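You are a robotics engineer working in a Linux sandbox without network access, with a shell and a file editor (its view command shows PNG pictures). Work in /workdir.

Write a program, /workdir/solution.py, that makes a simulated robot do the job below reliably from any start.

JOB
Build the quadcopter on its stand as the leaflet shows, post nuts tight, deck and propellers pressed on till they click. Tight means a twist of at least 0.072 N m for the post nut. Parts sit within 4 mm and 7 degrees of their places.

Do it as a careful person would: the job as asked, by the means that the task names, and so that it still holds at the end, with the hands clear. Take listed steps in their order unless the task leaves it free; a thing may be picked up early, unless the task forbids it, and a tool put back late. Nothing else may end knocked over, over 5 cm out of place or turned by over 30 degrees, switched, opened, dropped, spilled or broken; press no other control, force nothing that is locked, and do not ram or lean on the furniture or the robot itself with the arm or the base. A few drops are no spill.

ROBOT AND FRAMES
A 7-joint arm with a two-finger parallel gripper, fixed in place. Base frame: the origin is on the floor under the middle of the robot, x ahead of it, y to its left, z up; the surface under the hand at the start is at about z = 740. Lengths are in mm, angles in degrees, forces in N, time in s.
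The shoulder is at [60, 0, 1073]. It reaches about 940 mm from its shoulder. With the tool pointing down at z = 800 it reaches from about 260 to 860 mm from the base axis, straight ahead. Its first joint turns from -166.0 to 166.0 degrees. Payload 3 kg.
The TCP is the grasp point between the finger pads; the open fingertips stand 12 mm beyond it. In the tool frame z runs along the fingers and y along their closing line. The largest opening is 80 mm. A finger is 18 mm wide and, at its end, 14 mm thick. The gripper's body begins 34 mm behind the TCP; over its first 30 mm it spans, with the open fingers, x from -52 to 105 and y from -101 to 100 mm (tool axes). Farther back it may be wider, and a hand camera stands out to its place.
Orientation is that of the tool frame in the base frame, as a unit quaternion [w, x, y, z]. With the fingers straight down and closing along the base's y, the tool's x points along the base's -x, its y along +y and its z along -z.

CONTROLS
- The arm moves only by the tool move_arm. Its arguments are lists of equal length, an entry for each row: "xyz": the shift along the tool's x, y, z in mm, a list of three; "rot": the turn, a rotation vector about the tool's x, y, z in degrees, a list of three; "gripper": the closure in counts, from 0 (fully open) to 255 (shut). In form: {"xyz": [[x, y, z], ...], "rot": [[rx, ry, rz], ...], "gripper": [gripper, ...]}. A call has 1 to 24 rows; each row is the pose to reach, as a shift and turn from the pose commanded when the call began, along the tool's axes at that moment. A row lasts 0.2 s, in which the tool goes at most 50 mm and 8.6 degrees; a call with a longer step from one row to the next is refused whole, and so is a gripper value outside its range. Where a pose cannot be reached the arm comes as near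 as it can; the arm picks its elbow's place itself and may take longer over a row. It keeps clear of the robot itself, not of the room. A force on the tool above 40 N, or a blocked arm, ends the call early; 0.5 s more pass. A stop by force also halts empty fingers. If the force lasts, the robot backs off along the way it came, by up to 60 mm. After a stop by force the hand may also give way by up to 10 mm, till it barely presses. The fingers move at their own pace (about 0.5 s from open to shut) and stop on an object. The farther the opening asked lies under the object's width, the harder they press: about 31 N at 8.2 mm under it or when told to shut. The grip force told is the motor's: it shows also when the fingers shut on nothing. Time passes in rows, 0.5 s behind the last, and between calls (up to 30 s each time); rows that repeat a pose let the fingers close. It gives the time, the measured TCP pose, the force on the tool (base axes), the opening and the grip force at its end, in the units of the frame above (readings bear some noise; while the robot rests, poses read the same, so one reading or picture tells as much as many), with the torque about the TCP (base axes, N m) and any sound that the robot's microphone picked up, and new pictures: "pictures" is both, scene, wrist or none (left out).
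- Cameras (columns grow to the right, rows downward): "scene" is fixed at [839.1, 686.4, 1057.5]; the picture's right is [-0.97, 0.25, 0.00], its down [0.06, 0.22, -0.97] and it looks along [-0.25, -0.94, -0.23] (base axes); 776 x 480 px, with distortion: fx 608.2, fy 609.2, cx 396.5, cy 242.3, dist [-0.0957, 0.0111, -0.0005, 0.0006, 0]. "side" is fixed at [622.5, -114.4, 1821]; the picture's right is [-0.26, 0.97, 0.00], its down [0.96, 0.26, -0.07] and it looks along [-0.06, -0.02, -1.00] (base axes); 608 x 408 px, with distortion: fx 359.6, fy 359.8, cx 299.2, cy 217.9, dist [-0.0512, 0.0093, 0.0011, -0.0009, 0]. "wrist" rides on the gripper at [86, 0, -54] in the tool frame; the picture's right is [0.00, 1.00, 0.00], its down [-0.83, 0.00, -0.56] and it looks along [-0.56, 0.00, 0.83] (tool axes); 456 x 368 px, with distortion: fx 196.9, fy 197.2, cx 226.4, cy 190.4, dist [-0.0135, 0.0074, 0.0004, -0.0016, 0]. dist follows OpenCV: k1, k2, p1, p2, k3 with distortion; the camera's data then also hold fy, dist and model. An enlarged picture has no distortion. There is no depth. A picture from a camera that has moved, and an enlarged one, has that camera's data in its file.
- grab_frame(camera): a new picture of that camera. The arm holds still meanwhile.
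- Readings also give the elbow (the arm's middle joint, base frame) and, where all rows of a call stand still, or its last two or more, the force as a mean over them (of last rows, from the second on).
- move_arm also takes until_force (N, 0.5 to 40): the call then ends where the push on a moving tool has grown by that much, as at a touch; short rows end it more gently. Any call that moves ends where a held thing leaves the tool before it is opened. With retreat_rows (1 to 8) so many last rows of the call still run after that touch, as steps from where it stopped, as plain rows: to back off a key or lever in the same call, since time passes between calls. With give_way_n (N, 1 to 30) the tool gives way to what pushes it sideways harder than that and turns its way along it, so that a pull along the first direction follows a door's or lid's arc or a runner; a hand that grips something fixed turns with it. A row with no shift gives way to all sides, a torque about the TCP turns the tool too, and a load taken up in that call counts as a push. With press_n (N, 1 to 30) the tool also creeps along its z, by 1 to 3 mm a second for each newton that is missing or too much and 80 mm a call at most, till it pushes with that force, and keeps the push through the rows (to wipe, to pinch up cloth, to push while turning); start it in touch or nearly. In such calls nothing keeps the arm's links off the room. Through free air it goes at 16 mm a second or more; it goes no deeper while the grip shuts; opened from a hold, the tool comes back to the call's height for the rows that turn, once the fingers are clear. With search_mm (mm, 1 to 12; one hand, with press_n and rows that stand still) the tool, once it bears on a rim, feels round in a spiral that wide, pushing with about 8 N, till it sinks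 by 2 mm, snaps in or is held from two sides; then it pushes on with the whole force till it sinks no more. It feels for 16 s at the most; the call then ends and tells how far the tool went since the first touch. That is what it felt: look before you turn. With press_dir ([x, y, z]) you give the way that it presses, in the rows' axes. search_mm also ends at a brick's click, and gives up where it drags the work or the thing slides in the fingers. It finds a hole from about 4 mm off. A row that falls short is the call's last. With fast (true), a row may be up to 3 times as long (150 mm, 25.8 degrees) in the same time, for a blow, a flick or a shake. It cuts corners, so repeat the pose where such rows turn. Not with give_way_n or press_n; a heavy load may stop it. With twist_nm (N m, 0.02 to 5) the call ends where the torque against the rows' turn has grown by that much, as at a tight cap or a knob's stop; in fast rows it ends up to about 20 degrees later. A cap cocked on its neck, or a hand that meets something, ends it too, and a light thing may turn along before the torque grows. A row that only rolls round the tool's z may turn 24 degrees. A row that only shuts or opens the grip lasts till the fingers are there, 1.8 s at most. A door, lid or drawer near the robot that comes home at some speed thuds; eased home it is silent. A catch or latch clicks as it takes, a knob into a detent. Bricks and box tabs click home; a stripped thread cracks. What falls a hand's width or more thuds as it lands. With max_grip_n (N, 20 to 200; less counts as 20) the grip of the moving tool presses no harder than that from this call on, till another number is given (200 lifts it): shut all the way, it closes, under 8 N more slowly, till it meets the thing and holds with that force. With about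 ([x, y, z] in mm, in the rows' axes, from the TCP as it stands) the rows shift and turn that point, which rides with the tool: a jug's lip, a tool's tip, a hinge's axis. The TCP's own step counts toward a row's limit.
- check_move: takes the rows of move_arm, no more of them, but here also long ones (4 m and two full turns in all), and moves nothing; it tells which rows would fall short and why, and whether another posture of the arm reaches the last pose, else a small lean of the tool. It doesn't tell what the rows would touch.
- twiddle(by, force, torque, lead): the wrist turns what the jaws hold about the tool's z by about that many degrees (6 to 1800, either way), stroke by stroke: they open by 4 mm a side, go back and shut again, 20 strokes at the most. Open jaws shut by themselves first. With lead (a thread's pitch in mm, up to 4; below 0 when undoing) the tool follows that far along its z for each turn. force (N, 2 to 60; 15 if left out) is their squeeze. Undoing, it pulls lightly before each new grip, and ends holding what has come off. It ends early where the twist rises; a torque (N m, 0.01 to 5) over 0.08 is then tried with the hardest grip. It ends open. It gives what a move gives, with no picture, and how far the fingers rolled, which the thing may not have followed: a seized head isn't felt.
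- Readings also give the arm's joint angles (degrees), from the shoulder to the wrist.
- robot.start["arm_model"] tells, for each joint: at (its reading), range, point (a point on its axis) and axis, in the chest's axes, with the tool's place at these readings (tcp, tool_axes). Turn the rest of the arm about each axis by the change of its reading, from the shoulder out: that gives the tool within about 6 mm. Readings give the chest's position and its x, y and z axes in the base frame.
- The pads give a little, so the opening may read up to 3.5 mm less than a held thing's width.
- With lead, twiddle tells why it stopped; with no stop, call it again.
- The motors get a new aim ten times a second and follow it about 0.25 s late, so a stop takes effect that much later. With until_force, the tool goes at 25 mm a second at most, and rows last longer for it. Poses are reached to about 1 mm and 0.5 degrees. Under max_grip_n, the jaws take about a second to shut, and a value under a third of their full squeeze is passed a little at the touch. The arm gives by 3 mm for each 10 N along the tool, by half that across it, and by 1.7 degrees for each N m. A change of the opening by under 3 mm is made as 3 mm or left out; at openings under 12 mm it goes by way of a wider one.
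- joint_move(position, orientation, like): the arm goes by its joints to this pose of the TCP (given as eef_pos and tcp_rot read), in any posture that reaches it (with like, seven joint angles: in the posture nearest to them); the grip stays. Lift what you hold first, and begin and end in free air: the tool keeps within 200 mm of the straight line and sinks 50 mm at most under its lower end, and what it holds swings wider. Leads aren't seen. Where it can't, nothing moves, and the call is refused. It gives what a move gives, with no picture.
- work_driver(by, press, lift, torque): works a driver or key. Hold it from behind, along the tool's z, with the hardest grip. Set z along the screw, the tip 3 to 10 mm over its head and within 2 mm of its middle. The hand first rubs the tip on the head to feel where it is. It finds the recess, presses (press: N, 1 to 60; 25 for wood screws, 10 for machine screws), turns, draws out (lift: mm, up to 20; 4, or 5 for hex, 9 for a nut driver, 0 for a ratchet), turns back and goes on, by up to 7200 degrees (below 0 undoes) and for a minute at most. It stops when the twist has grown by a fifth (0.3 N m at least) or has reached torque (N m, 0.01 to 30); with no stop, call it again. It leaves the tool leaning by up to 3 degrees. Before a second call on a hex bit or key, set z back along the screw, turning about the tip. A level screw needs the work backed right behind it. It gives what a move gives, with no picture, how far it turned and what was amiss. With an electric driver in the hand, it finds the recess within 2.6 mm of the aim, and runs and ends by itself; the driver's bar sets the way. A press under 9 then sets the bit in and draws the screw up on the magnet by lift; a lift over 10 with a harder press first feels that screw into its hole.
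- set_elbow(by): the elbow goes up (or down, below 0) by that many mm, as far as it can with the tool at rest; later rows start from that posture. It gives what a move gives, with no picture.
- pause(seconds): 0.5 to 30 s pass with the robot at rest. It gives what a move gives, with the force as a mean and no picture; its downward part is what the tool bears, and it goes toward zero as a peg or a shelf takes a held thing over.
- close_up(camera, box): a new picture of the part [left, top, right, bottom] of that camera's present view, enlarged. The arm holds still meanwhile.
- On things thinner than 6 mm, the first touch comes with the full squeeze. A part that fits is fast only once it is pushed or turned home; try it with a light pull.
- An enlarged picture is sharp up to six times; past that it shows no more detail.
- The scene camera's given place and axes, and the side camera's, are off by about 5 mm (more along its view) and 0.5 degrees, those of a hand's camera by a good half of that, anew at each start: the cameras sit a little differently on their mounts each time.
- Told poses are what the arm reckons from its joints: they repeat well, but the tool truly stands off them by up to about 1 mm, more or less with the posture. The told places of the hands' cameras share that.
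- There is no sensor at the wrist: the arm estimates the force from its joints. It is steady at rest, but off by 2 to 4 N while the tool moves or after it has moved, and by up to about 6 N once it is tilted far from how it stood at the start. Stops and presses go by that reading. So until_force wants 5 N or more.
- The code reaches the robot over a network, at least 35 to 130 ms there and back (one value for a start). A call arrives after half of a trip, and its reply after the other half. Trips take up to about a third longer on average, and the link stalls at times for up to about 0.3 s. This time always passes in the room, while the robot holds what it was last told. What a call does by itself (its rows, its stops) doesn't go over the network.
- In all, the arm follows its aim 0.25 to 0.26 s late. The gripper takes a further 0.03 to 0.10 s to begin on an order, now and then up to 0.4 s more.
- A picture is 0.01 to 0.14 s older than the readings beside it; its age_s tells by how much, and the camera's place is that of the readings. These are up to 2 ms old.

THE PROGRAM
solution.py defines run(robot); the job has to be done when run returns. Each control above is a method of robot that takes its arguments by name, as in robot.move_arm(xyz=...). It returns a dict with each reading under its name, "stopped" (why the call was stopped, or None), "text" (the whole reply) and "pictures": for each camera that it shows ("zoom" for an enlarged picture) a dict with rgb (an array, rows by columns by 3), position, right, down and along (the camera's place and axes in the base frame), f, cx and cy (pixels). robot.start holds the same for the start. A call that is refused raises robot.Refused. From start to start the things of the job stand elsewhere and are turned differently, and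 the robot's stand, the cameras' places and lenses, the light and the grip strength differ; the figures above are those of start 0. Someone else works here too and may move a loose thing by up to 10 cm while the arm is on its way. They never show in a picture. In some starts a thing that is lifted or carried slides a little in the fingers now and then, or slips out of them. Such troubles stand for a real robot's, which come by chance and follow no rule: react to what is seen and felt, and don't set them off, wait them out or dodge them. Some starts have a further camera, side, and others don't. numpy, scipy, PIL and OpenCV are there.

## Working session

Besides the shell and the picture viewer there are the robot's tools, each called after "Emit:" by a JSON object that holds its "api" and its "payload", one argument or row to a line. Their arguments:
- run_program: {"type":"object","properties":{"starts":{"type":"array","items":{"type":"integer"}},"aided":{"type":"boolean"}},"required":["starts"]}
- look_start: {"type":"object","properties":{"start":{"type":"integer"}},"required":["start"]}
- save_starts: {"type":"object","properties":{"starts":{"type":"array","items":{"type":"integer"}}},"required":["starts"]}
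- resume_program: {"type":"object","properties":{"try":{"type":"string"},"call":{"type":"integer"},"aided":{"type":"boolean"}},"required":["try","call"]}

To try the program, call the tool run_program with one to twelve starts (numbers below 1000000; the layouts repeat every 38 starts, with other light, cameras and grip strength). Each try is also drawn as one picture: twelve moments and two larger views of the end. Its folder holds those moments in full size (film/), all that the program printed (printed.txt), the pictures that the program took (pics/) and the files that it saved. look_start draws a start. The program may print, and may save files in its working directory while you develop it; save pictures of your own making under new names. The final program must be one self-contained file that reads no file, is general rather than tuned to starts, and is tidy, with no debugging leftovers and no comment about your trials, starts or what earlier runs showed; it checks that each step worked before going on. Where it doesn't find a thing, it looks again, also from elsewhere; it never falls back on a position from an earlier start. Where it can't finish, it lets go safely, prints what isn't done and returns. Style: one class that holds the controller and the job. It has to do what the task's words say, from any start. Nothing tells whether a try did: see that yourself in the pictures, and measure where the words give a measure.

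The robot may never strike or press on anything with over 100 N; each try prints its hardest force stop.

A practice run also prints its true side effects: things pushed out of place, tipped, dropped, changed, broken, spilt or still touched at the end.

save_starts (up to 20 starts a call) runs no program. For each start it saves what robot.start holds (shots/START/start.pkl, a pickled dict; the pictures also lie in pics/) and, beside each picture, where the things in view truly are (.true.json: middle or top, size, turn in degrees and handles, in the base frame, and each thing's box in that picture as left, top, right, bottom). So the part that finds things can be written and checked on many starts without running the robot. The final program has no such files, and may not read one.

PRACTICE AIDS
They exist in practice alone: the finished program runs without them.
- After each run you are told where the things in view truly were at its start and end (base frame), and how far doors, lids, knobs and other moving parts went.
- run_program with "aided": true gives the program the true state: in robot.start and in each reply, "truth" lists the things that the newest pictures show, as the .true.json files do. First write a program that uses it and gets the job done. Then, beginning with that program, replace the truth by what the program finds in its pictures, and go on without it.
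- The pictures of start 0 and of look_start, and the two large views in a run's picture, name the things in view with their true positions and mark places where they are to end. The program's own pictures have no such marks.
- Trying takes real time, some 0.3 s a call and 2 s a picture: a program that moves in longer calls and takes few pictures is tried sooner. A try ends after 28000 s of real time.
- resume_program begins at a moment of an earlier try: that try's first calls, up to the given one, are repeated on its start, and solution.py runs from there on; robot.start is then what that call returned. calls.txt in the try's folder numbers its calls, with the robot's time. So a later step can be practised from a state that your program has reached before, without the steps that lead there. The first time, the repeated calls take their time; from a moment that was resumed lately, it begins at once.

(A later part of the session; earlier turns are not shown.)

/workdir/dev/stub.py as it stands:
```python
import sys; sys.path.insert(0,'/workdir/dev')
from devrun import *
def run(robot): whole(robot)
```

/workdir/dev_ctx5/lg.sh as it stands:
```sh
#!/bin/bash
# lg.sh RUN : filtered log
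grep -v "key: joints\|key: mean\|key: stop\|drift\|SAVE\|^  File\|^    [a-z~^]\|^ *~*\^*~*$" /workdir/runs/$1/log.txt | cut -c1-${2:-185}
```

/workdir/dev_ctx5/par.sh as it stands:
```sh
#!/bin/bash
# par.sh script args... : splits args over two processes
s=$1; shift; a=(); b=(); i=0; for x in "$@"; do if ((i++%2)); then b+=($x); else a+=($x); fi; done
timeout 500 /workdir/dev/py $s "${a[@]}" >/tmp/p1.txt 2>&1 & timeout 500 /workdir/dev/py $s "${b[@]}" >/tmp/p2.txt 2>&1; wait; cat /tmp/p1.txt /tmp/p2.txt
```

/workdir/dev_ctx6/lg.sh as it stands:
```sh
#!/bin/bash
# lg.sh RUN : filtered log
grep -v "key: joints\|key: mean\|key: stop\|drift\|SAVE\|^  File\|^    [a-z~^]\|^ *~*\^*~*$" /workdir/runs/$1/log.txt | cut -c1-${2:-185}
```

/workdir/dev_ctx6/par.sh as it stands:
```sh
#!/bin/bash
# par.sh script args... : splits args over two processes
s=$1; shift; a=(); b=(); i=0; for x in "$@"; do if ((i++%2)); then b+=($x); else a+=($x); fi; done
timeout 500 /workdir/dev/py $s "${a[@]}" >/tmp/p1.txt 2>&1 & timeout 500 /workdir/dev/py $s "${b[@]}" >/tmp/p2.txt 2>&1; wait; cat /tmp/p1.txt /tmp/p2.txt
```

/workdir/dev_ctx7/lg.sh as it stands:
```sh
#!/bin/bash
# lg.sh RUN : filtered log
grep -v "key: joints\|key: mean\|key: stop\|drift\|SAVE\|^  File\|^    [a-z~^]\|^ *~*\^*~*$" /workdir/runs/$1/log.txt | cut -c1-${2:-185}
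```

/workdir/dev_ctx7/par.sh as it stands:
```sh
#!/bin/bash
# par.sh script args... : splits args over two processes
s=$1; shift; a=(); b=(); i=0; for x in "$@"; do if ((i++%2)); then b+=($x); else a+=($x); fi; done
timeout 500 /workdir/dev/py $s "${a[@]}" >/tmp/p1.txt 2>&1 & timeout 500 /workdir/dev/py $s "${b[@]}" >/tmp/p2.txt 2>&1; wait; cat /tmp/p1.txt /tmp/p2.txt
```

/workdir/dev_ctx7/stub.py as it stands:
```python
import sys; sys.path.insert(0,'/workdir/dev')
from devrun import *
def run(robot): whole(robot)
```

```bash
cd /workdir; time dev/par.sh dev/plan.py {0..11} 018_start{52,13,17..25} 021_start{26,27,30} | cut -c1-230
```

```text
0 pla/42 v pla| red/15| red| bla| bla| pow| lyi/45 v nut| lyi v lyi/45 v nut| lyi/15 v lyi/45 v nut| DRAGlyi22 lyi v lyi/45 v nut| cam| aut| decn P0| bat| whi P0| whi/15 P0| ora P0| ora/42 v ora P0| 28s
2 DRAGwhi22 pla| red/15| red| bla v bla| bla v bla| pow| lyi/15 v lyi/45 v nut| lyi v lyi/45 v nut| lyi/42 v lyi/45 v nut| lyi v lyi/45 v nut| cam| aut| dec P0| bat| ora/42 v whi/15n P12| whi/30 P0| ora P0| ora P0| 24s
4 pla v pla| red| red| bla| bla v bla| pow| lyi/45 v nut| lyi v lyi/45 v nut| lyi v lyi/45 v nut| lyi v lyi/45 v nut| cam| aut| dec P0| bat| whi/15 v whi P0| whi P0| ora P0| ora P0| 16s
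6 DRAGwhi60 pla/15 v pla| red| red| bla| bla v bla| pow| lyi/45 v nut| lyi v lyi/45 v nut| lyi v lyi/45 v nut| lyi v lyi/45 v nut| cam| aut| decn P0| bat| whi/36 v whi P0| whi P0| ora/15 P0| ora P0| 21s
8 DRAGlyi22 pla| red| red| bla| bla v bla| pow| lyi v lyi/45 v nut| lyi/30 v lyi/45 v nut| lyi/30 v lyi/45 v nut| lyi v lyi/45 v nut| cam/15 v cam| aut| dec P0| bat| whi/15 v whi P0| whi/15 v whi P0| ora P0| ora P0| 38s
10 DRAGlyi22 DRAGlyi22 pla/15 v pla| red| red| bla| bla/15n| pow| lyi/30 v lyi/45 v nut| lyi v lyi/45 v nut| lyi/30 v lyi/45 v nut| lyi v lyi/45 v nut| cam| aut| dec/42 v dec P0| bat| ora/30 v whi P0| whi P0| ora P0| ora P0| 26s
018_start52 pla/30 v pla| ora/15 v red| red| bla| bla| pow| lyi/45 v nut| lyi/45 v nut| lyi v lyi/45 v nut| lyi v lyi/45 v nut| cam| aut| decn P0| bat| whi/30 P0| whi P0| ora P0| ora P0| 18s
Traceback (most recent call last):
  File "/workdir/dev/plan.py", line 43, in <module>
    t=time.time(); b=restore(n if '_' in n else f'014_start{n}','ready'); print(n,dry(b),f'{time.time()-t:.0f}s',flush=True)
                     ~~~~~~~^^^^^^^^^^^^^^^^^^^^^^^^^^^^^^^^^^^^^^^^^^^^
  File "/workdir/dev/off.py", line 68, in restore
    b=builder(); b.__dict__.update(pickle.load(open(f'/workdir/runs/{run}/state_{tag}.pkl','rb')))
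                                               ~~~~^^^^^^^^^^^^^^^^^^^^^^^^^^^^^^^^^^^^^^^^^^^^^
FileNotFoundError: [Errno 2] No such file or directory: '/workdir/runs/018_start17..25/state_ready.pkl'
1 pla/15 v pla| red| red/30n| bla| bla| pow| lyi v lyi/45 v nut| lyi v lyi/45 v nut| lyi/15 v lyi/45 v nut| lyi/15 v lyi/45 v nut| cam| aut| dec/2 v dec P0| bat/15 v bat| ora/15 v whi/15 P0| whi/42 v whi P0| ora P0| ora P0| 22s
3 DRAGlyi22 pla/42 v pla| red| red v red| bla v bla| bla/30 v bla| pow| lyi v lyi/45 v nut| lyi v lyi/45 v nut| lyi v lyi/45 v nut| lyi v lyi/45 v nut| cam v cam| aut| DRAGdec22 dec P0| bat| ora v whi P0| whi P0| ora P0| ora P0| 2
5 pla| red| red v red| bla/15n| bla v bla| pow| lyi/15 v lyi/45 v nut| lyi v lyi/45 v nut| lyi/15 v lyi/45 v nut| lyi v lyi/45 v nut| cam| aut| dec/13n v dec P0| bat| ora/30 v whi/30 P0| whi P0| ora P0| ora P0| 17s
7 DRAGlyi22 pla v pla| red| red/15 v red| bla| bla/15 v bla| pow| lyi/45 v nut| lyi v lyi/45 v nut| lyi v lyi/45 v nut| lyi v lyi/45 v nut| cam| aut| dec P0| bat| ora v whi/15 P0| whi P0| ora P0| ora P0| 16s
9 DRAGwhi40 pla| red/30| red| bla| bla/30| pow| lyi/45 v nut| lyi/45 v nut| lyi v lyi/45 v nut| lyi v lyi/45 v nut| cam/15 v cam| aut| dec P0| bat| whi P0| whi/42 v whi P0| ora P0| ora P0| 24s
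11 DRAGlyi22 pla| red| red| bla| bla v bla| pow| lyi/15 v lyi/45 v nut| lyi/15 v lyi/45 v nut| lyi v lyi/45 v nut| lyi v lyi/45 v nut| cam| aut| dec P0| bat| whi/30 P0| whin v whi P0| ora P0| ora P0| 22s
018_start13 pla| red| red v red| bla| lyi/28n v blan| pow| lyi v lyi/45 v nut| lyi v lyi/45 v nut| lyi/15 v lyi/45 v nut| lyi v lyi/45 v nut| cam v cam| aut| dec P0| bat| whi P0| whi P0| ora P0| ora P0| 14s
021_start26 pla/15 v pla| red| lyi/42n v red| bla| bla| pow| lyi/45 v nut| lyi v lyi/45 v nut| lyi v lyi/45 v nut| lyi/42 v lyi/45 v nut| cam/15 v cam| aut| dec P0| bat| whi/15 P0| whi/42 v whi P0| ora/43 v ora/30 P0| ora P0| 21s
021_start30 pla/45 v pla| red| red| bla| bla| pow| lyi v lyi/45 v nut| lyi/15 v lyi/45 v nut| lyi/30 v lyi/45 v nut| FAIL no nut is to be seen 17s
real	2m58.573s
user	5m46.709s
sys	0m0.167s
```

```bash
cd /workdir; time dev/par.sh dev/plan.py 018_start{17..25} 020_start{38..42} 020_start{44,46,47,48} 021_start27 | sed 's/lyi\/45 v nut|/N|/g; s/ P0//g' | cut -c1-200; awk 'length>120' dev/quad.py | wc -l
```

```text
018_start17 DRAGwhi22 pla/30| red| red v red| bla/30| bla v bla| pow| whi/30n v lyi v N| lyi/15 v N| lyi/15 v N| lyi/30 v N| cam| aut| dec| bat| whi/15| whi| ora v ora| ora v ora| 20s
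018_start19 pla/15 v pla| red/15| red| bla| bla v bla| pow| lyi v N| lyi v N| lyi v N| DRAGlyi22 lyi v N| cam| oran v aut| dec| bat| ora v whi| whi| ora| ora/15| 16s
018_start21 pla| red| red v red| bla| bla v bla| pow| lyi v N| lyi v N| lyi/15 v N| lyi/42n v N| cam| aut| dec| bat| DRAGwhi40 whin| whi/42 v whi| ora/15| ora| 41s
018_start23 pla v pla| red/15| redn| bla| bla/15| pow| N| N| lyi/15 v N| lyi/30 v N| cam/15 v cam| aut| dec| bat| whi/15| whi| ora| ora| 12s
018_start25 pla v pla| red/15| red| bla| bla v bla| pow| lyi v N| lyi v N| lyi v N| lyi/30 v N| cam| aut| dec| bat| whi/15| whin| ora/15| ora/30| 10s
020_start39 pla/15 v pla| red| red v red| bla| bla| pow| lyi v N| lyi/15 v N| lyi/15 v N| lyi v N| cam| aut| dec| bat| ora/15 v whi/15| whi/42 v whi| ora| ora| 16s
020_start41 DRAGlyi22 pla/42 v pla| red/15| red| blan| bla/30 v bla| pow| lyi v N| lyi v N| lyi v N| lyi v N| cam v cam| aut| dec v dec| bat| ora v whi| whi| ora| ora| 18s
020_start44 DRAGwhi90 pla/15 v pla| red| red v red| bla v bla| bla v bla| pow| N| lyi v N| lyi v N| lyi v N| cam| aut| dec| bat| whi/29 v whi| whi| ora| ora/30| 16s
020_start47 DRAGwhi60 pla| red/30| red v red| bla| bla v bla| pow| lyi v N| lyi v N| lyi v N| lyi v N| cam| aut| whi/30 v dec| bat/15 v bat| whi| whi| ora| ora/15| 16s
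021_start27 pla| lyi/30n v red v red| red v red| bla| bla v bla| pow| N| N| lyi/28 v N| lyi v N| cam v cam| aut| dec| bat| whi v whi| whi| ora| ora v ora| 21s
018_start18 pla v pla| red v red/15| red v red| bla| bla v bla| pow| lyi v N| lyi/15 v N| lyi/30 v N| lyi v N| cam| aut| dec| bat| whin| whi/42 v whi| ora| ora| 16s
018_start20 DRAGora22 pla| ora/15 v red| red/15| bla| bla| pow| lyi v N| lyi v N| lyi/45 v N| lyi v N| cam| aut| dec| bat| whi/30| DRAGwhi60 whi| ora/15| ora| 31s
018_start22 pla/15 v pla| red/15| red| bla| bla| pow| lyi v N| lyi v N| lyi v N| lyi v N| cam| aut| dec| bat| ora/42 v whi/30| whi| ora| ora| 13s
018_start24 pla v pla| red/15| red v red| bla/15 v bla| bla v bla| pow| N| lyi v N| lyi v N| lyi/30 v N| cam| aut| dec/1 v dec| bat| whi/15 v whi| whi| ora/15| DRAGora40 ora/30n| 17s
020_start38 pla/42 v pla| red/15| red v red| bla| bla v bla| pow| N| lyi v N| lyi/15 v N| DRAGlyi22 lyi/15 v N| cam| aut| decn| bat| whi| whi/15| ora/15| ora/42 v ora| 19s
020_start40 DRAGwhi22 pla| red| red| bla| bla v bla| pow| lyi/15 v N| lyi/15 v N| lyi/42 v N| lyi v N| cam| aut| dec| bat| ora/42 v whi/15n P12| whi/30| ora| ora| 21s
020_start42 pla v pla| red| red v red| blan| bla v bla/30| pow| N| lyi v N| lyi v N| lyi v N| cam| aut| dec| bat| whi/15 v whi| whi| oran| ora| 15s
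020_start46 DRAGlyi22 pla| red| red| bla/30| bla v bla| pow| N| lyi v N| lyi v N| lyi v N| cam/15 v cam| aut| dec| bat| whi/15 v whi| whi v whi| ora| ora| 25s
020_start48 DRAGlyi22 DRAGlyi22 pla/15 v pla| red| red| bla v bla| bla v bla| pow| lyi v N| lyi v N| lyi/15 v N| lyi v N| cam| aut| dec/42 v dec| bat| ora/30 v whi| whi/15| ora| ora| 23s
0
real	3m7.425s
user	6m4.709s
sys	0m0.235s
```

```bash
cd /workdir
cp dev/stub.py solution.py
```

```text
(no output)
```

Emit:
{"api": "run_program", "payload": {
  "starts": [26,27,30,49,50,51,53,54,55,56,57,58]
}}

```text
start 26: the program ran to its end; ended at 2294 s after 1290 calls; force stops 6, the hardest at 40 N; side effects: none; picture: runs/024_start26/film.png
truly, at the start (base frame, mm): frame plate middle [669.0, 568.0, 749.0], turned -177.0 degrees; red motor arm middle [430.0, 527.0, 755.0], turned -102.0 degrees; red motor arm middle [322.0, 522.0, 755.0], turned -91.0 degrees; black motor arm middle [373.0, 539.0, 755.0], turned 91.0 degrees; black motor arm middle [552.0, 500.0, 755.0], turned 94.0 degrees; power board middle [505.0, 91.0, 752.0], turned -95.0 degrees; autopilot board middle [507.0, 14.0, 753.0], turned 1.0 degrees; flight camera middle [342.0, 123.0, 751.0], turned -32.0 degrees; small battery middle [695.0, -65.0, 753.0], turned 109.0 degrees; post nut middle [298.0, 321.0, 747.0], turned 19.0 degrees; post nut middle [648.0, 23.0, 747.0], turned 83.0 degrees; post nut middle [332.0, 252.0, 747.0], turned -52.0 degrees; post nut middle [405.0, -65.0, 747.0], turned -105.0 degrees; battery deck middle [591.0, -75.0, 748.0], turned 4.0 degrees; orange propeller middle [351.0, 21.0, 747.0], turned -93.0 degrees; white propeller middle [288.0, 5.0, 747.0], turned -95.0 degrees
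truly, at the end (base frame, mm): frame plate middle [458.0, 285.0, 770.0], turned -90.0 degrees; red motor arm middle [410.0, 238.0, 779.0], turned -135.0 degrees; red motor arm middle [410.0, 334.0, 779.0], turned 135.0 degrees; black motor arm middle [506.0, 237.0, 779.0], turned -45.0 degrees; black motor arm middle [506.0, 333.0, 779.0], turned 45.0 degrees; power board middle [458.0, 285.0, 771.0], turned -90.0 degrees; autopilot board middle [459.0, 285.0, 790.0], turned -90.0 degrees; flight camera middle [406.0, 285.0, 774.0], turned -90.0 degrees; small battery middle [458.0, 285.0, 812.0], turned 89.0 degrees; post nut middle [438.0, 266.0, 785.0], turned -109.0 degrees; post nut middle [478.0, 265.0, 785.0], turned -29.0 degrees; post nut middle [438.0, 306.0, 785.0], turned -127.0 degrees; post nut middle [478.0, 305.0, 785.0], turned -108.0 degrees; battery deck middle [458.0, 285.0, 803.0], turned 90.0 degrees; orange propeller middle [538.0, 205.0, 794.0], turned -46.0 degrees; white propeller middle [538.0, 365.0, 794.0], turned -135.0 degrees
setback: the red arm has moved
setback: the white propeller could not be taken
The quadcopter is built.

start 27: the program ran to its end; ended at 2168 s after 1250 calls; force stops 0; side effects: none; picture: runs/024_start27/film.png
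truly, at the start (base frame, mm): frame plate middle [184.0, 770.0, 757.0], turned 81.0 degrees; red motor arm middle [180.0, 447.0, 755.0], turned 133.0 degrees; red motor arm middle [48.0, 577.0, 755.0], turned -36.0 degrees; black motor arm middle [177.0, 597.0, 755.0], turned -125.0 degrees; black motor arm middle [272.0, 558.0, 755.0], turned 50.0 degrees; power board middle [504.0, 363.0, 752.0], turned -45.0 degrees; autopilot board middle [571.0, 304.0, 753.0], turned 43.0 degrees; flight camera middle [428.0, 571.0, 751.0], turned -165.0 degrees; small battery middle [604.0, 373.0, 753.0], turned 41.0 degrees; post nut middle [466.0, 509.0, 747.0], turned 44.0 degrees; post nut middle [263.0, 364.0, 747.0], turned 176.0 degrees; post nut middle [529.0, 104.0, 747.0], turned -54.0 degrees; post nut middle [405.0, 358.0, 747.0], turned -21.0 degrees; battery deck middle [606.0, 210.0, 748.0], turned -42.0 degrees; orange propeller middle [740.0, 371.0, 747.0], turned 149.0 degrees; white propeller middle [367.0, 253.0, 747.0], turned -68.0 degrees
truly, at the end (base frame, mm): frame plate middle [334.0, 455.0, 770.0], turned -45.0 degrees; red motor arm middle [267.0, 455.0, 779.0], turned -180.0 degrees; red motor arm middle [334.0, 387.0, 779.0], turned -90.0 degrees; black motor arm middle [402.0, 455.0, 779.0], turned 0.0 degrees; black motor arm middle [335.0, 523.0, 779.0], turned 90.0 degrees; power board middle [335.0, 456.0, 771.0], turned 45.0 degrees; autopilot board middle [334.0, 455.0, 790.0], turned -45.0 degrees; flight camera middle [297.0, 418.0, 774.0], turned -45.0 degrees; small battery middle [335.0, 455.0, 812.0], turned 135.0 degrees; post nut middle [306.0, 455.0, 785.0], turned -91.0 degrees; post nut middle [363.0, 455.0, 785.0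], turned -118.0 degrees; post nut middle [334.0, 427.0, 785.0], turned 43.0 degrees; post nut middle [335.0, 484.0, 785.0], turned -90.0 degrees; battery deck middle [334.0, 455.0, 803.0], turned -45.0 degrees; orange propeller middle [221.0, 455.0, 794.0], turned -179.0 degrees; white propeller middle [335.0, 569.0, 794.0], turned -89.0 degrees
setback: the red arm has moved
setback: the battery slipped out of the fingers
The quadcopter is built.

start 30: the program ran to its end; ended at 2081 s after 1244 calls; force stops 1, the hardest at 40 N; side effects: none; picture: runs/024_start30/film.png
truly, at the start (base frame, mm): frame plate middle [145.0, 852.0, 757.0], turned -63.0 degrees; red motor arm middle [-41.0, 626.0, 755.0], turned 62.0 degrees; red motor arm middle [39.0, 753.0, 755.0], turned -1.0 degrees; black motor arm middle [158.0, 664.0, 755.0], turned 179.0 degrees; black motor arm middle [366.0, 655.0, 755.0], turned 123.0 degrees; power board middle [432.0, 431.0, 752.0], turned -44.0 degrees; autopilot board middle [486.0, 367.0, 753.0], turned 41.0 degrees; flight camera middle [476.0, 503.0, 751.0], turned -78.0 degrees; small battery middle [424.0, 573.0, 753.0], turned 149.0 degrees; post nut middle [53.0, 584.0, 747.0], turned -124.0 degrees; post nut middle [630.0, 496.0, 747.0], turned -120.0 degrees; post nut middle [304.0, 317.0, 747.0], turned 27.0 degrees; post nut middle [333.0, 400.0, 747.0], turned -167.0 degrees; battery deck middle [574.0, 352.0, 748.0], turned 140.0 degrees; orange propeller middle [246.0, 295.0, 747.0], turned -35.0 degrees; white propeller middle [407.0, 193.0, 747.0], turned -65.0 degrees
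truly, at the end (base frame, mm): frame plate middle [264.0, 526.0, 770.0], turned -45.0 degrees; red motor arm middle [196.0, 526.0, 779.0], turned 180.0 degrees; red motor arm middle [263.0, 458.0, 779.0], turned -90.0 degrees; black motor arm middle [332.0, 525.0, 779.0], turned -1.0 degrees; black motor arm middle [264.0, 593.0, 779.0], turned 90.0 degrees; power board middle [263.0, 526.0, 771.0], turned 135.0 degrees; autopilot board middle [264.0, 526.0, 790.0], turned -45.0 degrees; flight camera middle [227.0, 489.0, 774.0], turned -45.0 degrees; small battery middle [264.0, 525.0, 812.0], turned -46.0 degrees; post nut middle [264.0, 497.0, 785.0], turned -45.0 degrees; post nut middle [236.0, 526.0, 785.0], turned -52.0 degrees; post nut middle [264.0, 554.0, 785.0], turned -80.0 degrees; post nut middle [292.0, 526.0, 785.0], turned -96.0 degrees; battery deck middle [264.0, 526.0, 803.0], turned 135.0 degrees; orange propeller middle [151.0, 526.0, 794.0], turned -179.0 degrees; white propeller middle [264.0, 639.0, 794.0], turned -90.0 degrees
setback: the fingers did not get the plate
setback: the fingers did not get the plate
setback: the fingers did not get the plate
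setback: the fingers did not get the plate
The quadcopter is built.

start 49: the program ran to its end; ended at 1988 s after 1164 calls; force stops 1, the hardest at 40 N; side effects: none; picture: runs/024_start49/film.png
truly, at the start (base frame, mm): frame plate middle [635.0, 399.0, 749.0], turned 167.0 degrees; red motor arm middle [320.0, 350.0, 755.0], turned 61.0 degrees; red motor arm middle [328.0, 598.0, 755.0], turned 84.0 degrees; black motor arm middle [363.0, 485.0, 755.0], turned -8.0 degrees; black motor arm middle [567.0, 611.0, 755.0], turned -163.0 degrees; power board middle [514.0, 108.0, 752.0], turned -92.0 degrees; autopilot board middle [503.0, 13.0, 753.0], turned -8.0 degrees; flight camera middle [477.0, 428.0, 751.0], turned -158.0 degrees; small battery middle [619.0, 69.0, 753.0], turned 129.0 degrees; post nut middle [349.0, 160.0, 747.0], turned -79.0 degrees; post nut middle [324.0, -157.0, 747.0], turned 151.0 degrees; post nut middle [321.0, 245.0, 747.0], turned -93.0 degrees; post nut middle [484.0, 170.0, 747.0], turned -29.0 degrees; battery deck middle [621.0, -19.0, 748.0], turned -115.0 degrees; orange propeller middle [443.0, -11.0, 747.0], turned -88.0 degrees; white propeller middle [337.0, -25.0, 747.0], turned -101.0 degrees
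truly, at the end (base frame, mm): frame plate middle [458.0, 286.0, 770.0], turned -90.0 degrees; red motor arm middle [410.0, 334.0, 779.0], turned 135.0 degrees; red motor arm middle [410.0, 238.0, 779.0], turned -135.0 degrees; black motor arm middle [506.0, 238.0, 779.0], turned -45.0 degrees; black motor arm middle [506.0, 334.0, 779.0], turned 45.0 degrees; power board middle [458.0, 286.0, 771.0], turned -180.0 degrees; autopilot board middle [458.0, 286.0, 790.0], turned -90.0 degrees; flight camera middle [406.0, 286.0, 774.0], turned -91.0 degrees; small battery middle [458.0, 286.0, 812.0], turned 90.0 degrees; post nut middle [478.0, 306.0, 785.0], turned -129.0 degrees; post nut middle [438.0, 266.0, 785.0], turned 38.0 degrees; post nut middle [438.0, 306.0, 785.0], turned -95.0 degrees; post nut middle [478.0, 266.0, 785.0], turned 134.0 degrees; battery deck middle [458.0, 286.0, 803.0], turned 90.0 degrees; orange propeller middle [378.0, 366.0, 794.0], turned 136.0 degrees; white propeller middle [378.0, 206.0, 794.0], turned -134.0 degrees
The quadcopter is built.

start 50: the program ran to its end; ended at 2037 s after 1159 calls; force stops 1, the hardest at 40 N; side effects: none; picture: runs/024_start50/film.png
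truly, at the start (base frame, mm): frame plate middle [519.0, 400.0, 755.0], turned -87.0 degrees; red motor arm middle [700.0, 468.0, 755.0], turned 141.0 degrees; red motor arm middle [320.0, 428.0, 755.0], turned -123.0 degrees; black motor arm middle [338.0, 293.0, 755.0], turned 25.0 degrees; black motor arm middle [620.0, 251.0, 755.0], turned -35.0 degrees; power board middle [505.0, -5.0, 752.0], turned -99.0 degrees; autopilot board middle [524.0, -90.0, 753.0], turned 26.0 degrees; flight camera middle [394.0, -55.0, 751.0], turned 31.0 degrees; small battery middle [487.0, 68.0, 753.0], turned -86.0 degrees; post nut middle [405.0, -197.0, 747.0], turned 73.0 degrees; post nut middle [394.0, 75.0, 747.0], turned -99.0 degrees; post nut middle [662.0, 154.0, 747.0], turned -93.0 degrees; post nut middle [565.0, 76.0, 747.0], turned -19.0 degrees; battery deck middle [673.0, -131.0, 748.0], turned -45.0 degrees; orange propeller middle [354.0, -115.0, 747.0], turned -90.0 degrees; white propeller middle [295.0, -113.0, 747.0], turned -104.0 degrees
truly, at the end (base frame, mm): frame plate middle [458.0, 185.0, 770.0], turned -90.0 degrees; red motor arm middle [410.0, 137.0, 779.0], turned -135.0 degrees; red motor arm middle [411.0, 233.0, 779.0], turned 135.0 degrees; black motor arm middle [506.0, 137.0, 779.0], turned -45.0 degrees; black motor arm middle [507.0, 233.0, 779.0], turned 45.0 degrees; power board middle [459.0, 185.0, 771.0], turned -91.0 degrees; autopilot board middle [459.0, 185.0, 790.0], turned -90.0 degrees; flight camera middle [406.0, 186.0, 774.0], turned -90.0 degrees; small battery middle [459.0, 185.0, 812.0], turned -90.0 degrees; post nut middle [438.0, 205.0, 785.0], turned -92.0 degrees; post nut middle [438.0, 165.0,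 785.0], turned 150.0 degrees; post nut middle [478.0, 205.0, 785.0], turned -93.0 degrees; post nut middle [478.0, 165.0, 785.0], turned 174.0 degrees; battery deck middle [458.0, 185.0, 803.0], turned -90.0 degrees; orange propeller middle [539.0, 105.0, 794.0], turned 135.0 degrees; white propeller middle [378.0, 105.0, 794.0], turned 45.0 degrees
setback: the black arm has moved
setback: the orange propeller slipped out of the fingers
The quadcopter is built.

start 51: the program ran to its end; ended at 2000 s after 1193 calls; force stops 0; side effects: none; picture: runs/024_start51/film.png
truly, at the start (base frame, mm): frame plate middle [185.0, 717.0, 757.0], turned 163.0 degrees; red motor arm middle [278.0, 775.0, 755.0], turned -47.0 degrees; red motor arm middle [-11.0, 609.0, 755.0], turned -9.0 degrees; black motor arm middle [102.0, 519.0, 755.0], turned -30.0 degrees; black motor arm middle [225.0, 597.0, 755.0], turned -123.0 degrees; power board middle [459.0, 397.0, 752.0], turned -40.0 degrees; autopilot board middle [537.0, 340.0, 753.0], turned 34.0 degrees; flight camera middle [480.0, 531.0, 751.0], turned -137.0 degrees; small battery middle [434.0, 569.0, 753.0], turned -28.0 degrees; post nut middle [178.0, 397.0, 747.0], turned -92.0 degrees; post nut middle [563.0, 524.0, 747.0], turned -161.0 degrees; post nut middle [412.0, 336.0, 747.0], turned -152.0 degrees; post nut middle [347.0, 603.0, 747.0], turned 45.0 degrees; battery deck middle [666.0, 471.0, 748.0], turned -78.0 degrees; orange propeller middle [425.0, 202.0, 747.0], turned -26.0 degrees; white propeller middle [453.0, 83.0, 747.0], turned 128.0 degrees
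truly, at the end (base frame, mm): frame plate middle [300.0, 490.0, 770.0], turned -45.0 degrees; red motor arm middle [231.0, 490.0, 779.0], turned 180.0 degrees; red motor arm middle [299.0, 422.0, 779.0], turned -90.0 degrees; black motor arm middle [368.0, 490.0, 779.0], turned 0.0 degrees; black motor arm middle [299.0, 559.0, 779.0], turned 90.0 degrees; power board middle [300.0, 491.0, 771.0], turned -45.0 degrees; autopilot board middle [300.0, 491.0, 790.0], turned -45.0 degrees; flight camera middle [262.0, 453.0, 774.0], turned -45.0 degrees; small battery middle [300.0, 491.0, 812.0], turned -45.0 degrees; post nut middle [328.0, 490.0, 785.0], turned -164.0 degrees; post nut middle [300.0, 462.0, 785.0], turned -122.0 degrees; post nut middle [299.0, 519.0, 785.0], turned -99.0 degrees; post nut middle [271.0, 490.0, 785.0], turned -1.0 degrees; battery deck middle [300.0, 490.0, 803.0], turned -45.0 degrees; orange propeller middle [186.0, 491.0, 794.0], turned 180.0 degrees; white propeller middle [299.0, 377.0, 794.0], turned 90.0 degrees
setback: the lying nut has moved
The quadcopter is built.

start 53: the program ran to its end; ended at 2036 s after 1202 calls; force stops 0; side effects: none; picture: runs/024_start53/film.png
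truly, at the start (base frame, mm): frame plate middle [99.0, 614.0, 754.0], turned -33.0 degrees; red motor arm middle [50.0, 444.0, 755.0], turned -176.0 degrees; red motor arm middle [-65.0, 558.0, 755.0], turned 146.0 degrees; black motor arm middle [-48.0, 644.0, 755.0], turned -52.0 degrees; black motor arm middle [1.0, 762.0, 755.0], turned 17.0 degrees; power board middle [360.0, 439.0, 752.0], turned -45.0 degrees; autopilot board middle [426.0, 384.0, 753.0], turned 44.0 degrees; flight camera middle [295.0, 459.0, 751.0], turned 75.0 degrees; small battery middle [575.0, 439.0, 753.0], turned 111.0 degrees; post nut middle [383.0, 335.0, 747.0], turned 133.0 degrees; post nut middle [499.0, 303.0, 747.0], turned 170.0 degrees; post nut middle [543.0, 334.0, 747.0], turned -141.0 degrees; post nut middle [169.0, 706.0, 747.0], turned 162.0 degrees; battery deck middle [280.0, 371.0, 748.0], turned 143.0 degrees; orange propeller middle [177.0, 323.0, 747.0], turned -75.0 degrees; white propeller middle [277.0, 197.0, 747.0], turned -44.0 degrees
truly, at the end (base frame, mm): frame plate middle [193.0, 526.0, 770.0], turned -45.0 degrees; red motor arm middle [125.0, 526.0, 779.0], turned -180.0 degrees; red motor arm middle [192.0, 458.0, 779.0], turned -90.0 degrees; black motor arm middle [193.0, 594.0, 779.0], turned 90.0 degrees; black motor arm middle [260.0, 526.0, 779.0], turned 0.0 degrees; power board middle [193.0, 526.0, 771.0], turned 46.0 degrees; autopilot board middle [193.0, 525.0, 790.0], turned -45.0 degrees; flight camera middle [156.0, 489.0, 774.0], turned -45.0 degrees; small battery middle [192.0, 526.0, 812.0], turned 135.0 degrees; post nut middle [193.0, 498.0, 785.0], turned -67.0 degrees; post nut middle [193.0, 554.0, 785.0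], turned -47.0 degrees; post nut middle [164.0, 526.0, 785.0], turned -178.0 degrees; post nut middle [221.0, 526.0, 785.0], turned -79.0 degrees; battery deck middle [193.0, 526.0, 803.0], turned 135.0 degrees; orange propeller middle [306.0, 526.0, 794.0], turned 0.0 degrees; white propeller middle [192.0, 413.0, 794.0], turned -90.0 degrees
setback: the lying nut has moved
setback: the battery slipped out of the fingers
The quadcopter is built.

start 54: the program ran to its end; ended at 2147 s after 1096 calls; force stops 1, the hardest at 40 N; side effects: none; picture: runs/024_start54/film.png
truly, at the start (base frame, mm): frame plate middle [3.0, 675.0, 749.0], turned -129.0 degrees; red motor arm middle [155.0, 403.0, 755.0], turned 14.0 degrees; red motor arm middle [-17.0, 371.0, 755.0], turned -119.0 degrees; black motor arm middle [311.0, 319.0, 755.0], turned 150.0 degrees; black motor arm middle [115.0, 523.0, 755.0], turned -176.0 degrees; power board middle [500.0, 513.0, 752.0], turned 0.0 degrees; autopilot board middle [578.0, 519.0, 753.0], turned 113.0 degrees; flight camera middle [629.0, 662.0, 751.0], turned 107.0 degrees; small battery middle [388.0, 618.0, 753.0], turned 150.0 degrees; post nut middle [648.0, 302.0, 747.0], turned 57.0 degrees; post nut middle [215.0, 332.0, 747.0], turned 166.0 degrees; post nut middle [452.0, 351.0, 747.0], turned 150.0 degrees; post nut middle [274.0, 617.0, 747.0], turned -117.0 degrees; battery deck middle [482.0, 616.0, 748.0], turned -179.0 degrees; orange propeller middle [615.0, 354.0, 747.0], turned 0.0 degrees; white propeller middle [549.0, 303.0, 747.0], turned -22.0 degrees
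truly, at the end (base frame, mm): frame plate middle [315.0, 458.0, 770.0], turned 0.0 degrees; red motor arm middle [267.0, 409.0, 779.0], turned -135.0 degrees; red motor arm middle [364.0, 410.0, 779.0], turned -44.0 degrees; black motor arm middle [268.0, 505.0, 779.0], turned 135.0 degrees; black motor arm middle [363.0, 506.0, 779.0], turned 46.0 degrees; power board middle [316.0, 458.0, 771.0], turned 91.0 degrees; autopilot board middle [578.0, 519.0, 753.0], turned 113.0 degrees; flight camera middle [629.0, 662.0, 751.0], turned 107.0 degrees; small battery middle [388.0, 618.0, 753.0], turned 150.0 degrees; post nut middle [335.0, 438.0, 785.0], turned -146.0 degrees; post nut middle [335.0, 478.0, 785.0], turned -124.0 degrees; post nut middle [295.0, 478.0, 785.0], turned -14.0 degrees; post nut middle [295.0, 438.0, 785.0], turned -125.0 degrees; battery deck middle [482.0, 616.0, 748.0], turned -179.0 degrees; orange propeller middle [615.0, 354.0, 747.0], turned 0.0 degrees; white propeller middle [549.0, 303.0, 747.0], turned -22.0 degrees
setback: no clear way to a pose
setback: no clear way to a pose
setback: no clear way to a pose
setback: no clear way to a pose
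setback: no clear way to a pose
setback: no clear way to a pose
setback: no clear way to a pose
setback: the fingers have no room at the camera
setback: the fingers have no room at the camera
setback: the fingers have no room at the camera
setback: the fingers have no room at the camera
setback: the fingers have no room at the camera
setback: the fingers have no room at the camera
setback: the fingers have no room at the camera
setback: the fingers have no room at the camera
Giving up: the camera could not be fitted
Not fitted: 1 x camera, 1 x autopilot, 1 x deck, 1 x battery, 2 x white propeller, 2 x orange propeller

start 55: the program ran to its end; ended at 2132 s after 1223 calls; force stops 1, the hardest at 40 N; side effects: none; picture: runs/024_start55/film.png
truly, at the start (base frame, mm): frame plate middle [652.0, 527.0, 758.0], turned 15.0 degrees; red motor arm middle [518.0, 411.0, 755.0], turned 168.0 degrees; red motor arm middle [333.0, 473.0, 755.0], turned 87.0 degrees; black motor arm middle [438.0, 583.0, 755.0], turned -75.0 degrees; black motor arm middle [599.0, 643.0, 755.0], turned 6.0 degrees; power board middle [563.0, 100.0, 752.0], turned -90.0 degrees; autopilot board middle [563.0, 15.0, 753.0], turned 0.0 degrees; flight camera middle [367.0, 213.0, 751.0], turned -109.0 degrees; small battery middle [739.0, 19.0, 753.0], turned -135.0 degrees; post nut middle [337.0, 104.0, 747.0], turned 38.0 degrees; post nut middle [358.0, 328.0, 747.0], turned 131.0 degrees; post nut middle [770.0, -71.0, 747.0], turned -102.0 degrees; post nut middle [429.0, 115.0, 747.0], turned -129.0 degrees; battery deck middle [457.0, -76.0, 748.0], turned -41.0 degrees; orange propeller middle [409.0, 35.0, 747.0], turned -15.0 degrees; white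 propeller middle [421.0, 161.0, 747.0], turned 6.0 degrees
truly, at the end (base frame, mm): frame plate middle [509.0, 285.0, 770.0], turned -90.0 degrees; red motor arm middle [461.0, 333.0, 779.0], turned 135.0 degrees; red motor arm middle [460.0, 238.0, 779.0], turned -135.0 degrees; black motor arm middle [556.0, 238.0, 779.0], turned -45.0 degrees; black motor arm middle [556.0, 333.0, 779.0], turned 45.0 degrees; power board middle [509.0, 286.0, 771.0], turned -1.0 degrees; autopilot board middle [509.0, 286.0, 790.0], turned -90.0 degrees; flight camera middle [456.0, 286.0, 774.0], turned -90.0 degrees; small battery middle [508.0, 286.0, 812.0], turned -90.0 degrees; post nut middle [529.0, 265.0, 785.0], turned 117.0 degrees; post nut middle [529.0, 305.0, 785.0], turned -128.0 degrees; post nut middle [489.0, 305.0, 785.0], turned -154.0 degrees; post nut middle [489.0, 265.0, 785.0], turned -124.0 degrees; battery deck middle [509.0, 285.0, 803.0], turned -90.0 degrees; orange propeller middle [588.0, 205.0, 794.0], turned 135.0 degrees; white propeller middle [588.0, 365.0, 794.0], turned -134.0 degrees
setback: the nut has slid in the fingers
The quadcopter is built.

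start 56: the program ran to its end; ended at 2165 s after 1319 calls; force stops 0; side effects: none; picture: runs/024_start56/film.png
truly, at the start (base frame, mm): frame plate middle [259.0, 623.0, 754.0], turned 110.0 degrees; red motor arm middle [54.0, 646.0, 755.0], turned 135.0 degrees; red motor arm middle [-82.0, 629.0, 755.0], turned 37.0 degrees; black motor arm middle [62.0, 510.0, 755.0], turned 137.0 degrees; black motor arm middle [114.0, 734.0, 755.0], turned 141.0 degrees; power board middle [444.0, 359.0, 752.0], turned -47.0 degrees; autopilot board middle [496.0, 311.0, 753.0], turned 44.0 degrees; flight camera middle [422.0, 495.0, 751.0], turned -65.0 degrees; small battery middle [587.0, 388.0, 753.0], turned -7.0 degrees; post nut middle [146.0, 326.0, 747.0], turned -114.0 degrees; post nut middle [126.0, 380.0, 747.0], turned -27.0 degrees; post nut middle [369.0, 562.0, 747.0], turned -83.0 degrees; post nut middle [379.0, 394.0, 747.0], turned -92.0 degrees; battery deck middle [556.0, 252.0, 748.0], turned -64.0 degrees; orange propeller middle [408.0, 159.0, 747.0], turned 143.0 degrees; white propeller middle [296.0, 267.0, 747.0], turned -168.0 degrees
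truly, at the end (base frame, mm): frame plate middle [264.0, 455.0, 770.0], turned -45.0 degrees; red motor arm middle [196.0, 455.0, 779.0], turned -180.0 degrees; red motor arm middle [264.0, 387.0, 779.0], turned -90.0 degrees; black motor arm middle [331.0, 455.0, 779.0], turned 0.0 degrees; black motor arm middle [263.0, 524.0, 779.0], turned 90.0 degrees; power board middle [264.0, 455.0, 771.0], turned -135.0 degrees; autopilot board middle [264.0, 455.0, 790.0], turned -45.0 degrees; flight camera middle [226.0, 418.0, 774.0], turned -45.0 degrees; small battery middle [263.0, 455.0, 812.0], turned -45.0 degrees; post nut middle [264.0, 484.0, 785.0], turned -151.0 degrees; post nut middle [235.0, 455.0, 785.0], turned -47.0 degrees; post nut middle [292.0, 455.0, 785.0], turned -87.0 degrees; post nut middle [264.0, 427.0, 785.0], turned -122.0 degrees; battery deck middle [264.0, 455.0, 803.0], turned -45.0 degrees; orange propeller middle [376.0, 455.0, 794.0], turned 0.0 degrees; white propeller middle [263.0, 569.0, 794.0], turned 90.0 degrees
setback: the plate slipped out of the fingers
setback: the red arm slipped out of the fingers
setback: the red arm does not look as it should
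setback: the red arm slipped out of the fingers
setback: the battery slipped out of the fingers
The quadcopter is built.

start 57: the program ran to its end; ended at 2081 s after 1204 calls; force stops 1, the hardest at 40 N; side effects: none; picture: runs/024_start57/film.png
truly, at the start (base frame, mm): frame plate middle [506.0, 523.0, 749.0], turned 133.0 degrees; red motor arm middle [271.0, 211.0, 755.0], turned 140.0 degrees; red motor arm middle [426.0, 256.0, 755.0], turned -140.0 degrees; black motor arm middle [317.0, 330.0, 755.0], turned 130.0 degrees; black motor arm middle [386.0, 514.0, 755.0], turned -124.0 degrees; power board middle [716.0, 80.0, 752.0], turned -45.0 degrees; autopilot board middle [776.0, 20.0, 753.0], turned 45.0 degrees; flight camera middle [687.0, 25.0, 751.0], turned 84.0 degrees; small battery middle [585.0, 323.0, 753.0], turned -85.0 degrees; post nut middle [700.0, -107.0, 747.0], turned 128.0 degrees; post nut middle [615.0, -52.0, 747.0], turned 3.0 degrees; post nut middle [844.0, -88.0, 747.0], turned 12.0 degrees; post nut middle [525.0, -71.0, 747.0], turned -148.0 degrees; battery deck middle [785.0, 142.0, 748.0], turned -111.0 degrees; orange propeller middle [602.0, 35.0, 747.0], turned -153.0 degrees; white propeller middle [663.0, -158.0, 747.0], turned -20.0 degrees
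truly, at the end (base frame, mm): frame plate middle [547.0, 172.0, 770.0], turned -45.0 degrees; red motor arm middle [479.0, 172.0, 779.0], turned -180.0 degrees; red motor arm middle [547.0, 105.0, 779.0], turned -90.0 degrees; black motor arm middle [615.0, 173.0, 779.0], turned 0.0 degrees; black motor arm middle [546.0, 240.0, 779.0], turned 90.0 degrees; power board middle [546.0, 172.0, 771.0], turned -135.0 degrees; autopilot board middle [547.0, 172.0, 790.0], turned -45.0 degrees; flight camera middle [510.0, 135.0, 774.0], turned -45.0 degrees; small battery middle [547.0, 172.0, 812.0], turned 135.0 degrees; post nut middle [575.0, 172.0, 785.0], turned -173.0 degrees; post nut middle [547.0, 200.0, 785.0], turned 141.0 degrees; post nut middle [519.0, 172.0, 785.0], turned -85.0 degrees; post nut middle [547.0, 144.0, 785.0], turned -138.0 degrees; battery deck middle [547.0, 172.0, 803.0], turned -45.0 degrees; orange propeller middle [434.0, 172.0, 794.0], turned 1.0 degrees; white propeller middle [547.0, 59.0, 794.0], turned -90.0 degrees
setback: the plate slipped out of the fingers
The quadcopter is built.

start 58: the program ran to its end; ended at 2101 s after 1252 calls; force stops 1, the hardest at 40 N; side effects: none; picture: runs/024_start58/film.png
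truly, at the start (base frame, mm): frame plate middle [665.0, 11.0, 749.0], turned -130.0 degrees; red motor arm middle [648.0, 183.0, 755.0], turned -53.0 degrees; red motor arm middle [408.0, -33.0, 755.0], turned 55.0 degrees; black motor arm middle [574.0, 126.0, 755.0], turned 93.0 degrees; black motor arm middle [674.0, -118.0, 755.0], turned 127.0 degrees; power board middle [395.0, -326.0, 752.0], turned -129.0 degrees; autopilot board middle [350.0, -390.0, 753.0], turned -47.0 degrees; flight camera middle [458.0, -446.0, 751.0], turned -88.0 degrees; small battery middle [480.0, -539.0, 753.0], turned 79.0 degrees; post nut middle [582.0, -298.0, 747.0], turned -147.0 degrees; post nut middle [343.0, -244.0, 747.0], turned -37.0 degrees; post nut middle [429.0, -267.0, 747.0], turned 18.0 degrees; post nut middle [294.0, -199.0, 747.0], turned -93.0 degrees; battery deck middle [334.0, -492.0, 748.0], turned -150.0 degrees; orange propeller middle [345.0, -170.0, 747.0], turned -48.0 degrees; white propeller middle [206.0, -234.0, 747.0], turned 45.0 degrees
truly, at the end (base frame, mm): frame plate middle [491.0, -158.0, 770.0], turned -135.0 degrees; red motor arm middle [491.0, -90.0, 779.0], turned 90.0 degrees; red motor arm middle [423.0, -158.0, 779.0], turned -180.0 degrees; black motor arm middle [490.0, -226.0, 779.0], turned -90.0 degrees; black motor arm middle [558.0, -158.0, 779.0], turned 0.0 degrees; power board middle [491.0, -158.0, 771.0], turned -135.0 degrees; autopilot board middle [491.0, -158.0, 790.0], turned -135.0 degrees; flight camera middle [453.0, -121.0, 774.0], turned -135.0 degrees; small battery middle [490.0, -157.0, 812.0], turned 45.0 degrees; post nut middle [490.0, -186.0, 785.0], turned 145.0 degrees; post nut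 middle [491.0, -130.0, 785.0], turned -144.0 degrees; post nut middle [462.0, -158.0, 785.0], turned -3.0 degrees; post nut middle [519.0, -158.0, 785.0], turned -60.0 degrees; battery deck middle [491.0, -158.0, 803.0], turned -135.0 degrees; orange propeller middle [491.0, -45.0, 794.0], turned 90.0 degrees; white propeller middle [377.0, -158.0, 794.0], turned 180.0 degrees
The quadcopter is built.
```

```bash
cd /workdir; cp dev/quad.py solution.py; dev/lg.sh 024_start54 | sed -n '/INSTALL camera/,$p' | head -30; echo; for n in 26 30 49 50 54 55 57 58; do echo "== $n"; dev/lg.sh 024_start$n 150 | grep -B2 "STOP.*force\|STOP.*40" | grep -v "^--" | head -18; done
```

```text
[872 t1832] == INSTALL camera
[879 t1845] locate camera [-202.73  309.64   -0.39] yaw 107.1 tilt 0.1 moved 1.1 fits 4 shown 0.99 o108
[879 t1845] SETBACK the fingers have no room at the camera
[887 t1876] locate camera [-202.61  309.51   -0.09] yaw 107.1 tilt 0.1 moved 0.3 fits 3 shown 0.98 o109
[887 t1876] SETBACK the fingers have no room at the camera
[894 t1906] locate camera [-202.83  309.49   -0.39] yaw 107.1 tilt 0.1 moved 0.4 fits 4 shown 0.99 o110
[894 t1906] SETBACK the fingers have no room at the camera
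[895 t1925] SURVEY ['plate', 'red arm', 'black arm', 'power board', 'nut', 'lying nut', 'camera', 'autopilot', 'deck', 'battery', 'white propeller', 'orange propeller']
[921 t1953]   surveyed 8
[928 t1969] locate camera [-202.95  309.42   -0.39] yaw 107.1 tilt 0.1 moved 0.6 fits 4 shown 0.99 o111
[928 t1969] SETBACK the fingers have no room at the camera
[935 t1999] locate camera [-202.74  309.68   -0.14] yaw 107.2 tilt 0.1 moved 0.4 fits 3 shown 0.96 o112
[935 t1999] SETBACK the fingers have no room at the camera
[942 t2027] locate camera [-202.82  309.57   -0.39] yaw 107.2 tilt 0.1 moved 0.3 fits 4 shown 0.99 o113
[942 t2027] SETBACK the fingers have no room at the camera
[943 t2046] SURVEY ['plate', 'red arm', 'black arm', 'power board', 'nut', 'lying nut', 'camera', 'autopilot', 'deck', 'battery', 'white propeller', 'orange propeller']
[969 t2076]   surveyed 8
[975 t2095] locate camera [-202.75  309.62   -0.18] yaw 106.9 tilt 0.1 moved 0.6 fits 3 shown 0.97 o114
[975 t2095] SETBACK the fingers have no room at the camera
[982 t2125] locate camera [-202.45  309.73    0.02] yaw 107.0 tilt 0.1 moved 0.4 fits 3 shown 0.99 o115
[982 t2125] SETBACK the fingers have no room at the camera
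[984 t2147] END 10 1, the hardest at 40 N

== 26
[915 t1689] DRAG white propeller [169.76 280.11  -0.34] yaw -94.8 tilt 0.0 tool [163.8  280.63  28.85] yaw 175.2 tilt 30.0
[919 t1709]   descend left 1.32 err [ 0.92 -0.03 -1.   -0.01 -0.06 -0.05] F [-0.7  0.  -0.6]
[920 t1713]    STOP: stopped in row 20: the force on the tool passed its limit at 40 N (the readings are from after the s F [-1.3  1.  -0.4] w 0.0 at 
[944 t1761] DRAG white propeller [183.98 343.87  -0.91] yaw -97.0 tilt 0.0 tool [178.47 341.54  28.29] yaw -157.0 tilt 30.0
[948 t1778]   descend left 1.44 err [-0.02  0.07 -1.68  0.03  0.06 -0.01] F [-1.1  0.2 -0.3]
[949 t1780]    STOP: stopped in row 9: the force on the tool passed its limit at 40 N (the readings are from after the st F [-1.   0.6 -1.3] w 0.0 at 
[962 t1796] DRAG white propeller [183.46 351.9   -0.62] yaw -98.0 tilt 0.0 tool [177.91 349.66  28.57] yaw -158.0 tilt 30.0
[965 t1811]   descend left 1.36 err [ 0.25  0.15 -1.42  0.12 -0.   -0.23] F [-0.2  0.1  0. ]
[966 t1813]    STOP: stopped in row 8: the force on the tool passed its limit at 40 N (the readings are from after the st F [-0.6  0.4  0. ] w 0.0 at 
[1013 t1905] DRAG white propeller [185.63 355.78  -0.16] yaw -101.3 tilt 0.0 tool [179.66 355.41  29.03] yaw -176.3 tilt 30.0
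[1016 t1922]   descend left 0.69 err [-0.13  0.13 -0.88 -0.18  0.15  0.07] F [-1.2  0.3 -0.5]
[1017 t1924]    STOP: stopped in row 7: the force on the tool passed its limit at 40 N (the readings are from after the st F [-0.5  0.6 -2.3] w 0.0 at
[1030 t1940] DRAG white propeller [188.79 360.39  -0.34] yaw -101.0 tilt 0.0 tool [183.14 358.45  28.85] yaw -161.0 tilt 30.0
[1034 t1956]   descend left 0.37 err [-0.63 -0.1  -0.79  0.28 -0.22  0.07] F [-1.   1.8  5.3]
[1035 t1960]    STOP: stopped in row 18: the force on the tool passed its limit at 40 N (the readings are from after the s F [-0.5  0.7 -0.1] w 0.0 at
[1047 t1975] DRAG white propeller [176.4  401.05  -0.19] yaw -105.5 tilt 0.0 tool [170.61 399.56  29.01] yaw -165.5 tilt 30.0
[1050 t1991]   descend left 1.1 err [ 0.53  0.12 -0.96  0.07 -0.08 -0.09] F [-1.4  0.5  1. ]
[1051 t1995]    STOP: stopped in row 18: the force on the tool passed its limit at 40 N (the readings are from after the s F [-0.9  0.8  0.7] w 0.0 at
== 30
[197 t280] locate plate [ 64.64 215.59  -0.58] yaw 23.2 tilt 0.1 moved 4.5 fits 3 shown 0.93 o008
[197 t280] grasp plate grip [ 0.  -0.  12.2] yaw 180 lean 0 w 55.8 o 65.8
[206 t291]    STOP: stopped in row 8: the force on the tool passed its limit at 40 N (the readings are from after the st F [1.1 1.8 2.2] w 66.1 at [ 6
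== 49
[123 t149]   base plate [-0.17 -0.1   0.26  0.01  0.03  0.01] shown 0.82 o014
[126 t152]   base plate [ 0.19 -0.23 -0.03  0.    0.02  0.01] shown 0.79 o015
[128 t155]    STOP: stopped in row 11: the force on the tool passed its limit at 40 N (the readings are from after the s F [ 0.4 -1.1  1. ] w 12.9 at 
== 50
[215 t302]   descend left 0.41 err [-0.3   0.42 -0.5   0.39  0.04  0.04] F [ 0.5 -1.4  3.2]
[215 t302]   inserted [-0.44 -0.34  4.41  0.38 -0.04  0.06]
[216 t303]    STOP: stopped in row 1: the force on the tool passed its limit at 40 N (the readings are from after the st F [-0.7 -1.2  1.4] w 17.6 at 
== 54
[348 t577]   held red arm w 12.9 d [-0.05 -0.18  0.11] dp [-0.03 -0.01 -0.01] fits 1 shown 0.79 o027 
[349 t577]   base plate [-0.04 -0.19  0.18  0.01  0.   -0.03] shown 0.86 o028
[350 t581]    STOP: stopped in row 11: the force on the tool passed its limit at 40 N (the readings are from after the s F [-0.8 -0.4 -2.3] w 12.9 at 
== 55
[497 t784] locate lying nut [ 155.34 -185.63    0.77] yaw 36.4 tilt 0.2 moved 2.2 fits 19 shown 0.64 o070
[497 t784] grasp lying nut grip [ 6.12  0.   15.65] yaw -0 lean 45 w 14 o 24
[508 t799]    STOP: stopped in row 5: the force on the tool passed its limit at 40 N (the readings are from after the st F [ 0.6  0.3 -0.7] w 24.1 at 
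== 57
[449 t711] locate lying nut [  92.31 -191.43   -0.57] yaw -37.3 tilt 0.1 moved 1.5 fits 19 shown 0.81 o065
[449 t711] grasp lying nut grip [ 6.12  0.   15.65] yaw -0 lean 45 w 14 o 24
[460 t725]    STOP: stopped in row 5: the force on the tool passed its limit at 40 N (the readings are from after the st F [ 1.4 -3.1  2.7] w 23.8 at 
== 58
[1031 t1818] DRAG white propeller [-89.82 400.99  -0.75] yaw -0.2 tilt 0.1 tool [-89.87 400.99  26.55] yaw -105.2 tilt 0.1
[1035 t1832]   descend left 2.91 err [-0.07 -0.65 -2.91 -0.03  0.11 -0.23] F [ 2.3 -0.6  1.2]
[1036 t1834]    STOP: stopped in row 8: the force on the tool passed its limit at 40 N (the readings are from after the st F [ 1.4 -0.6  1.5] w 0.0 at
```

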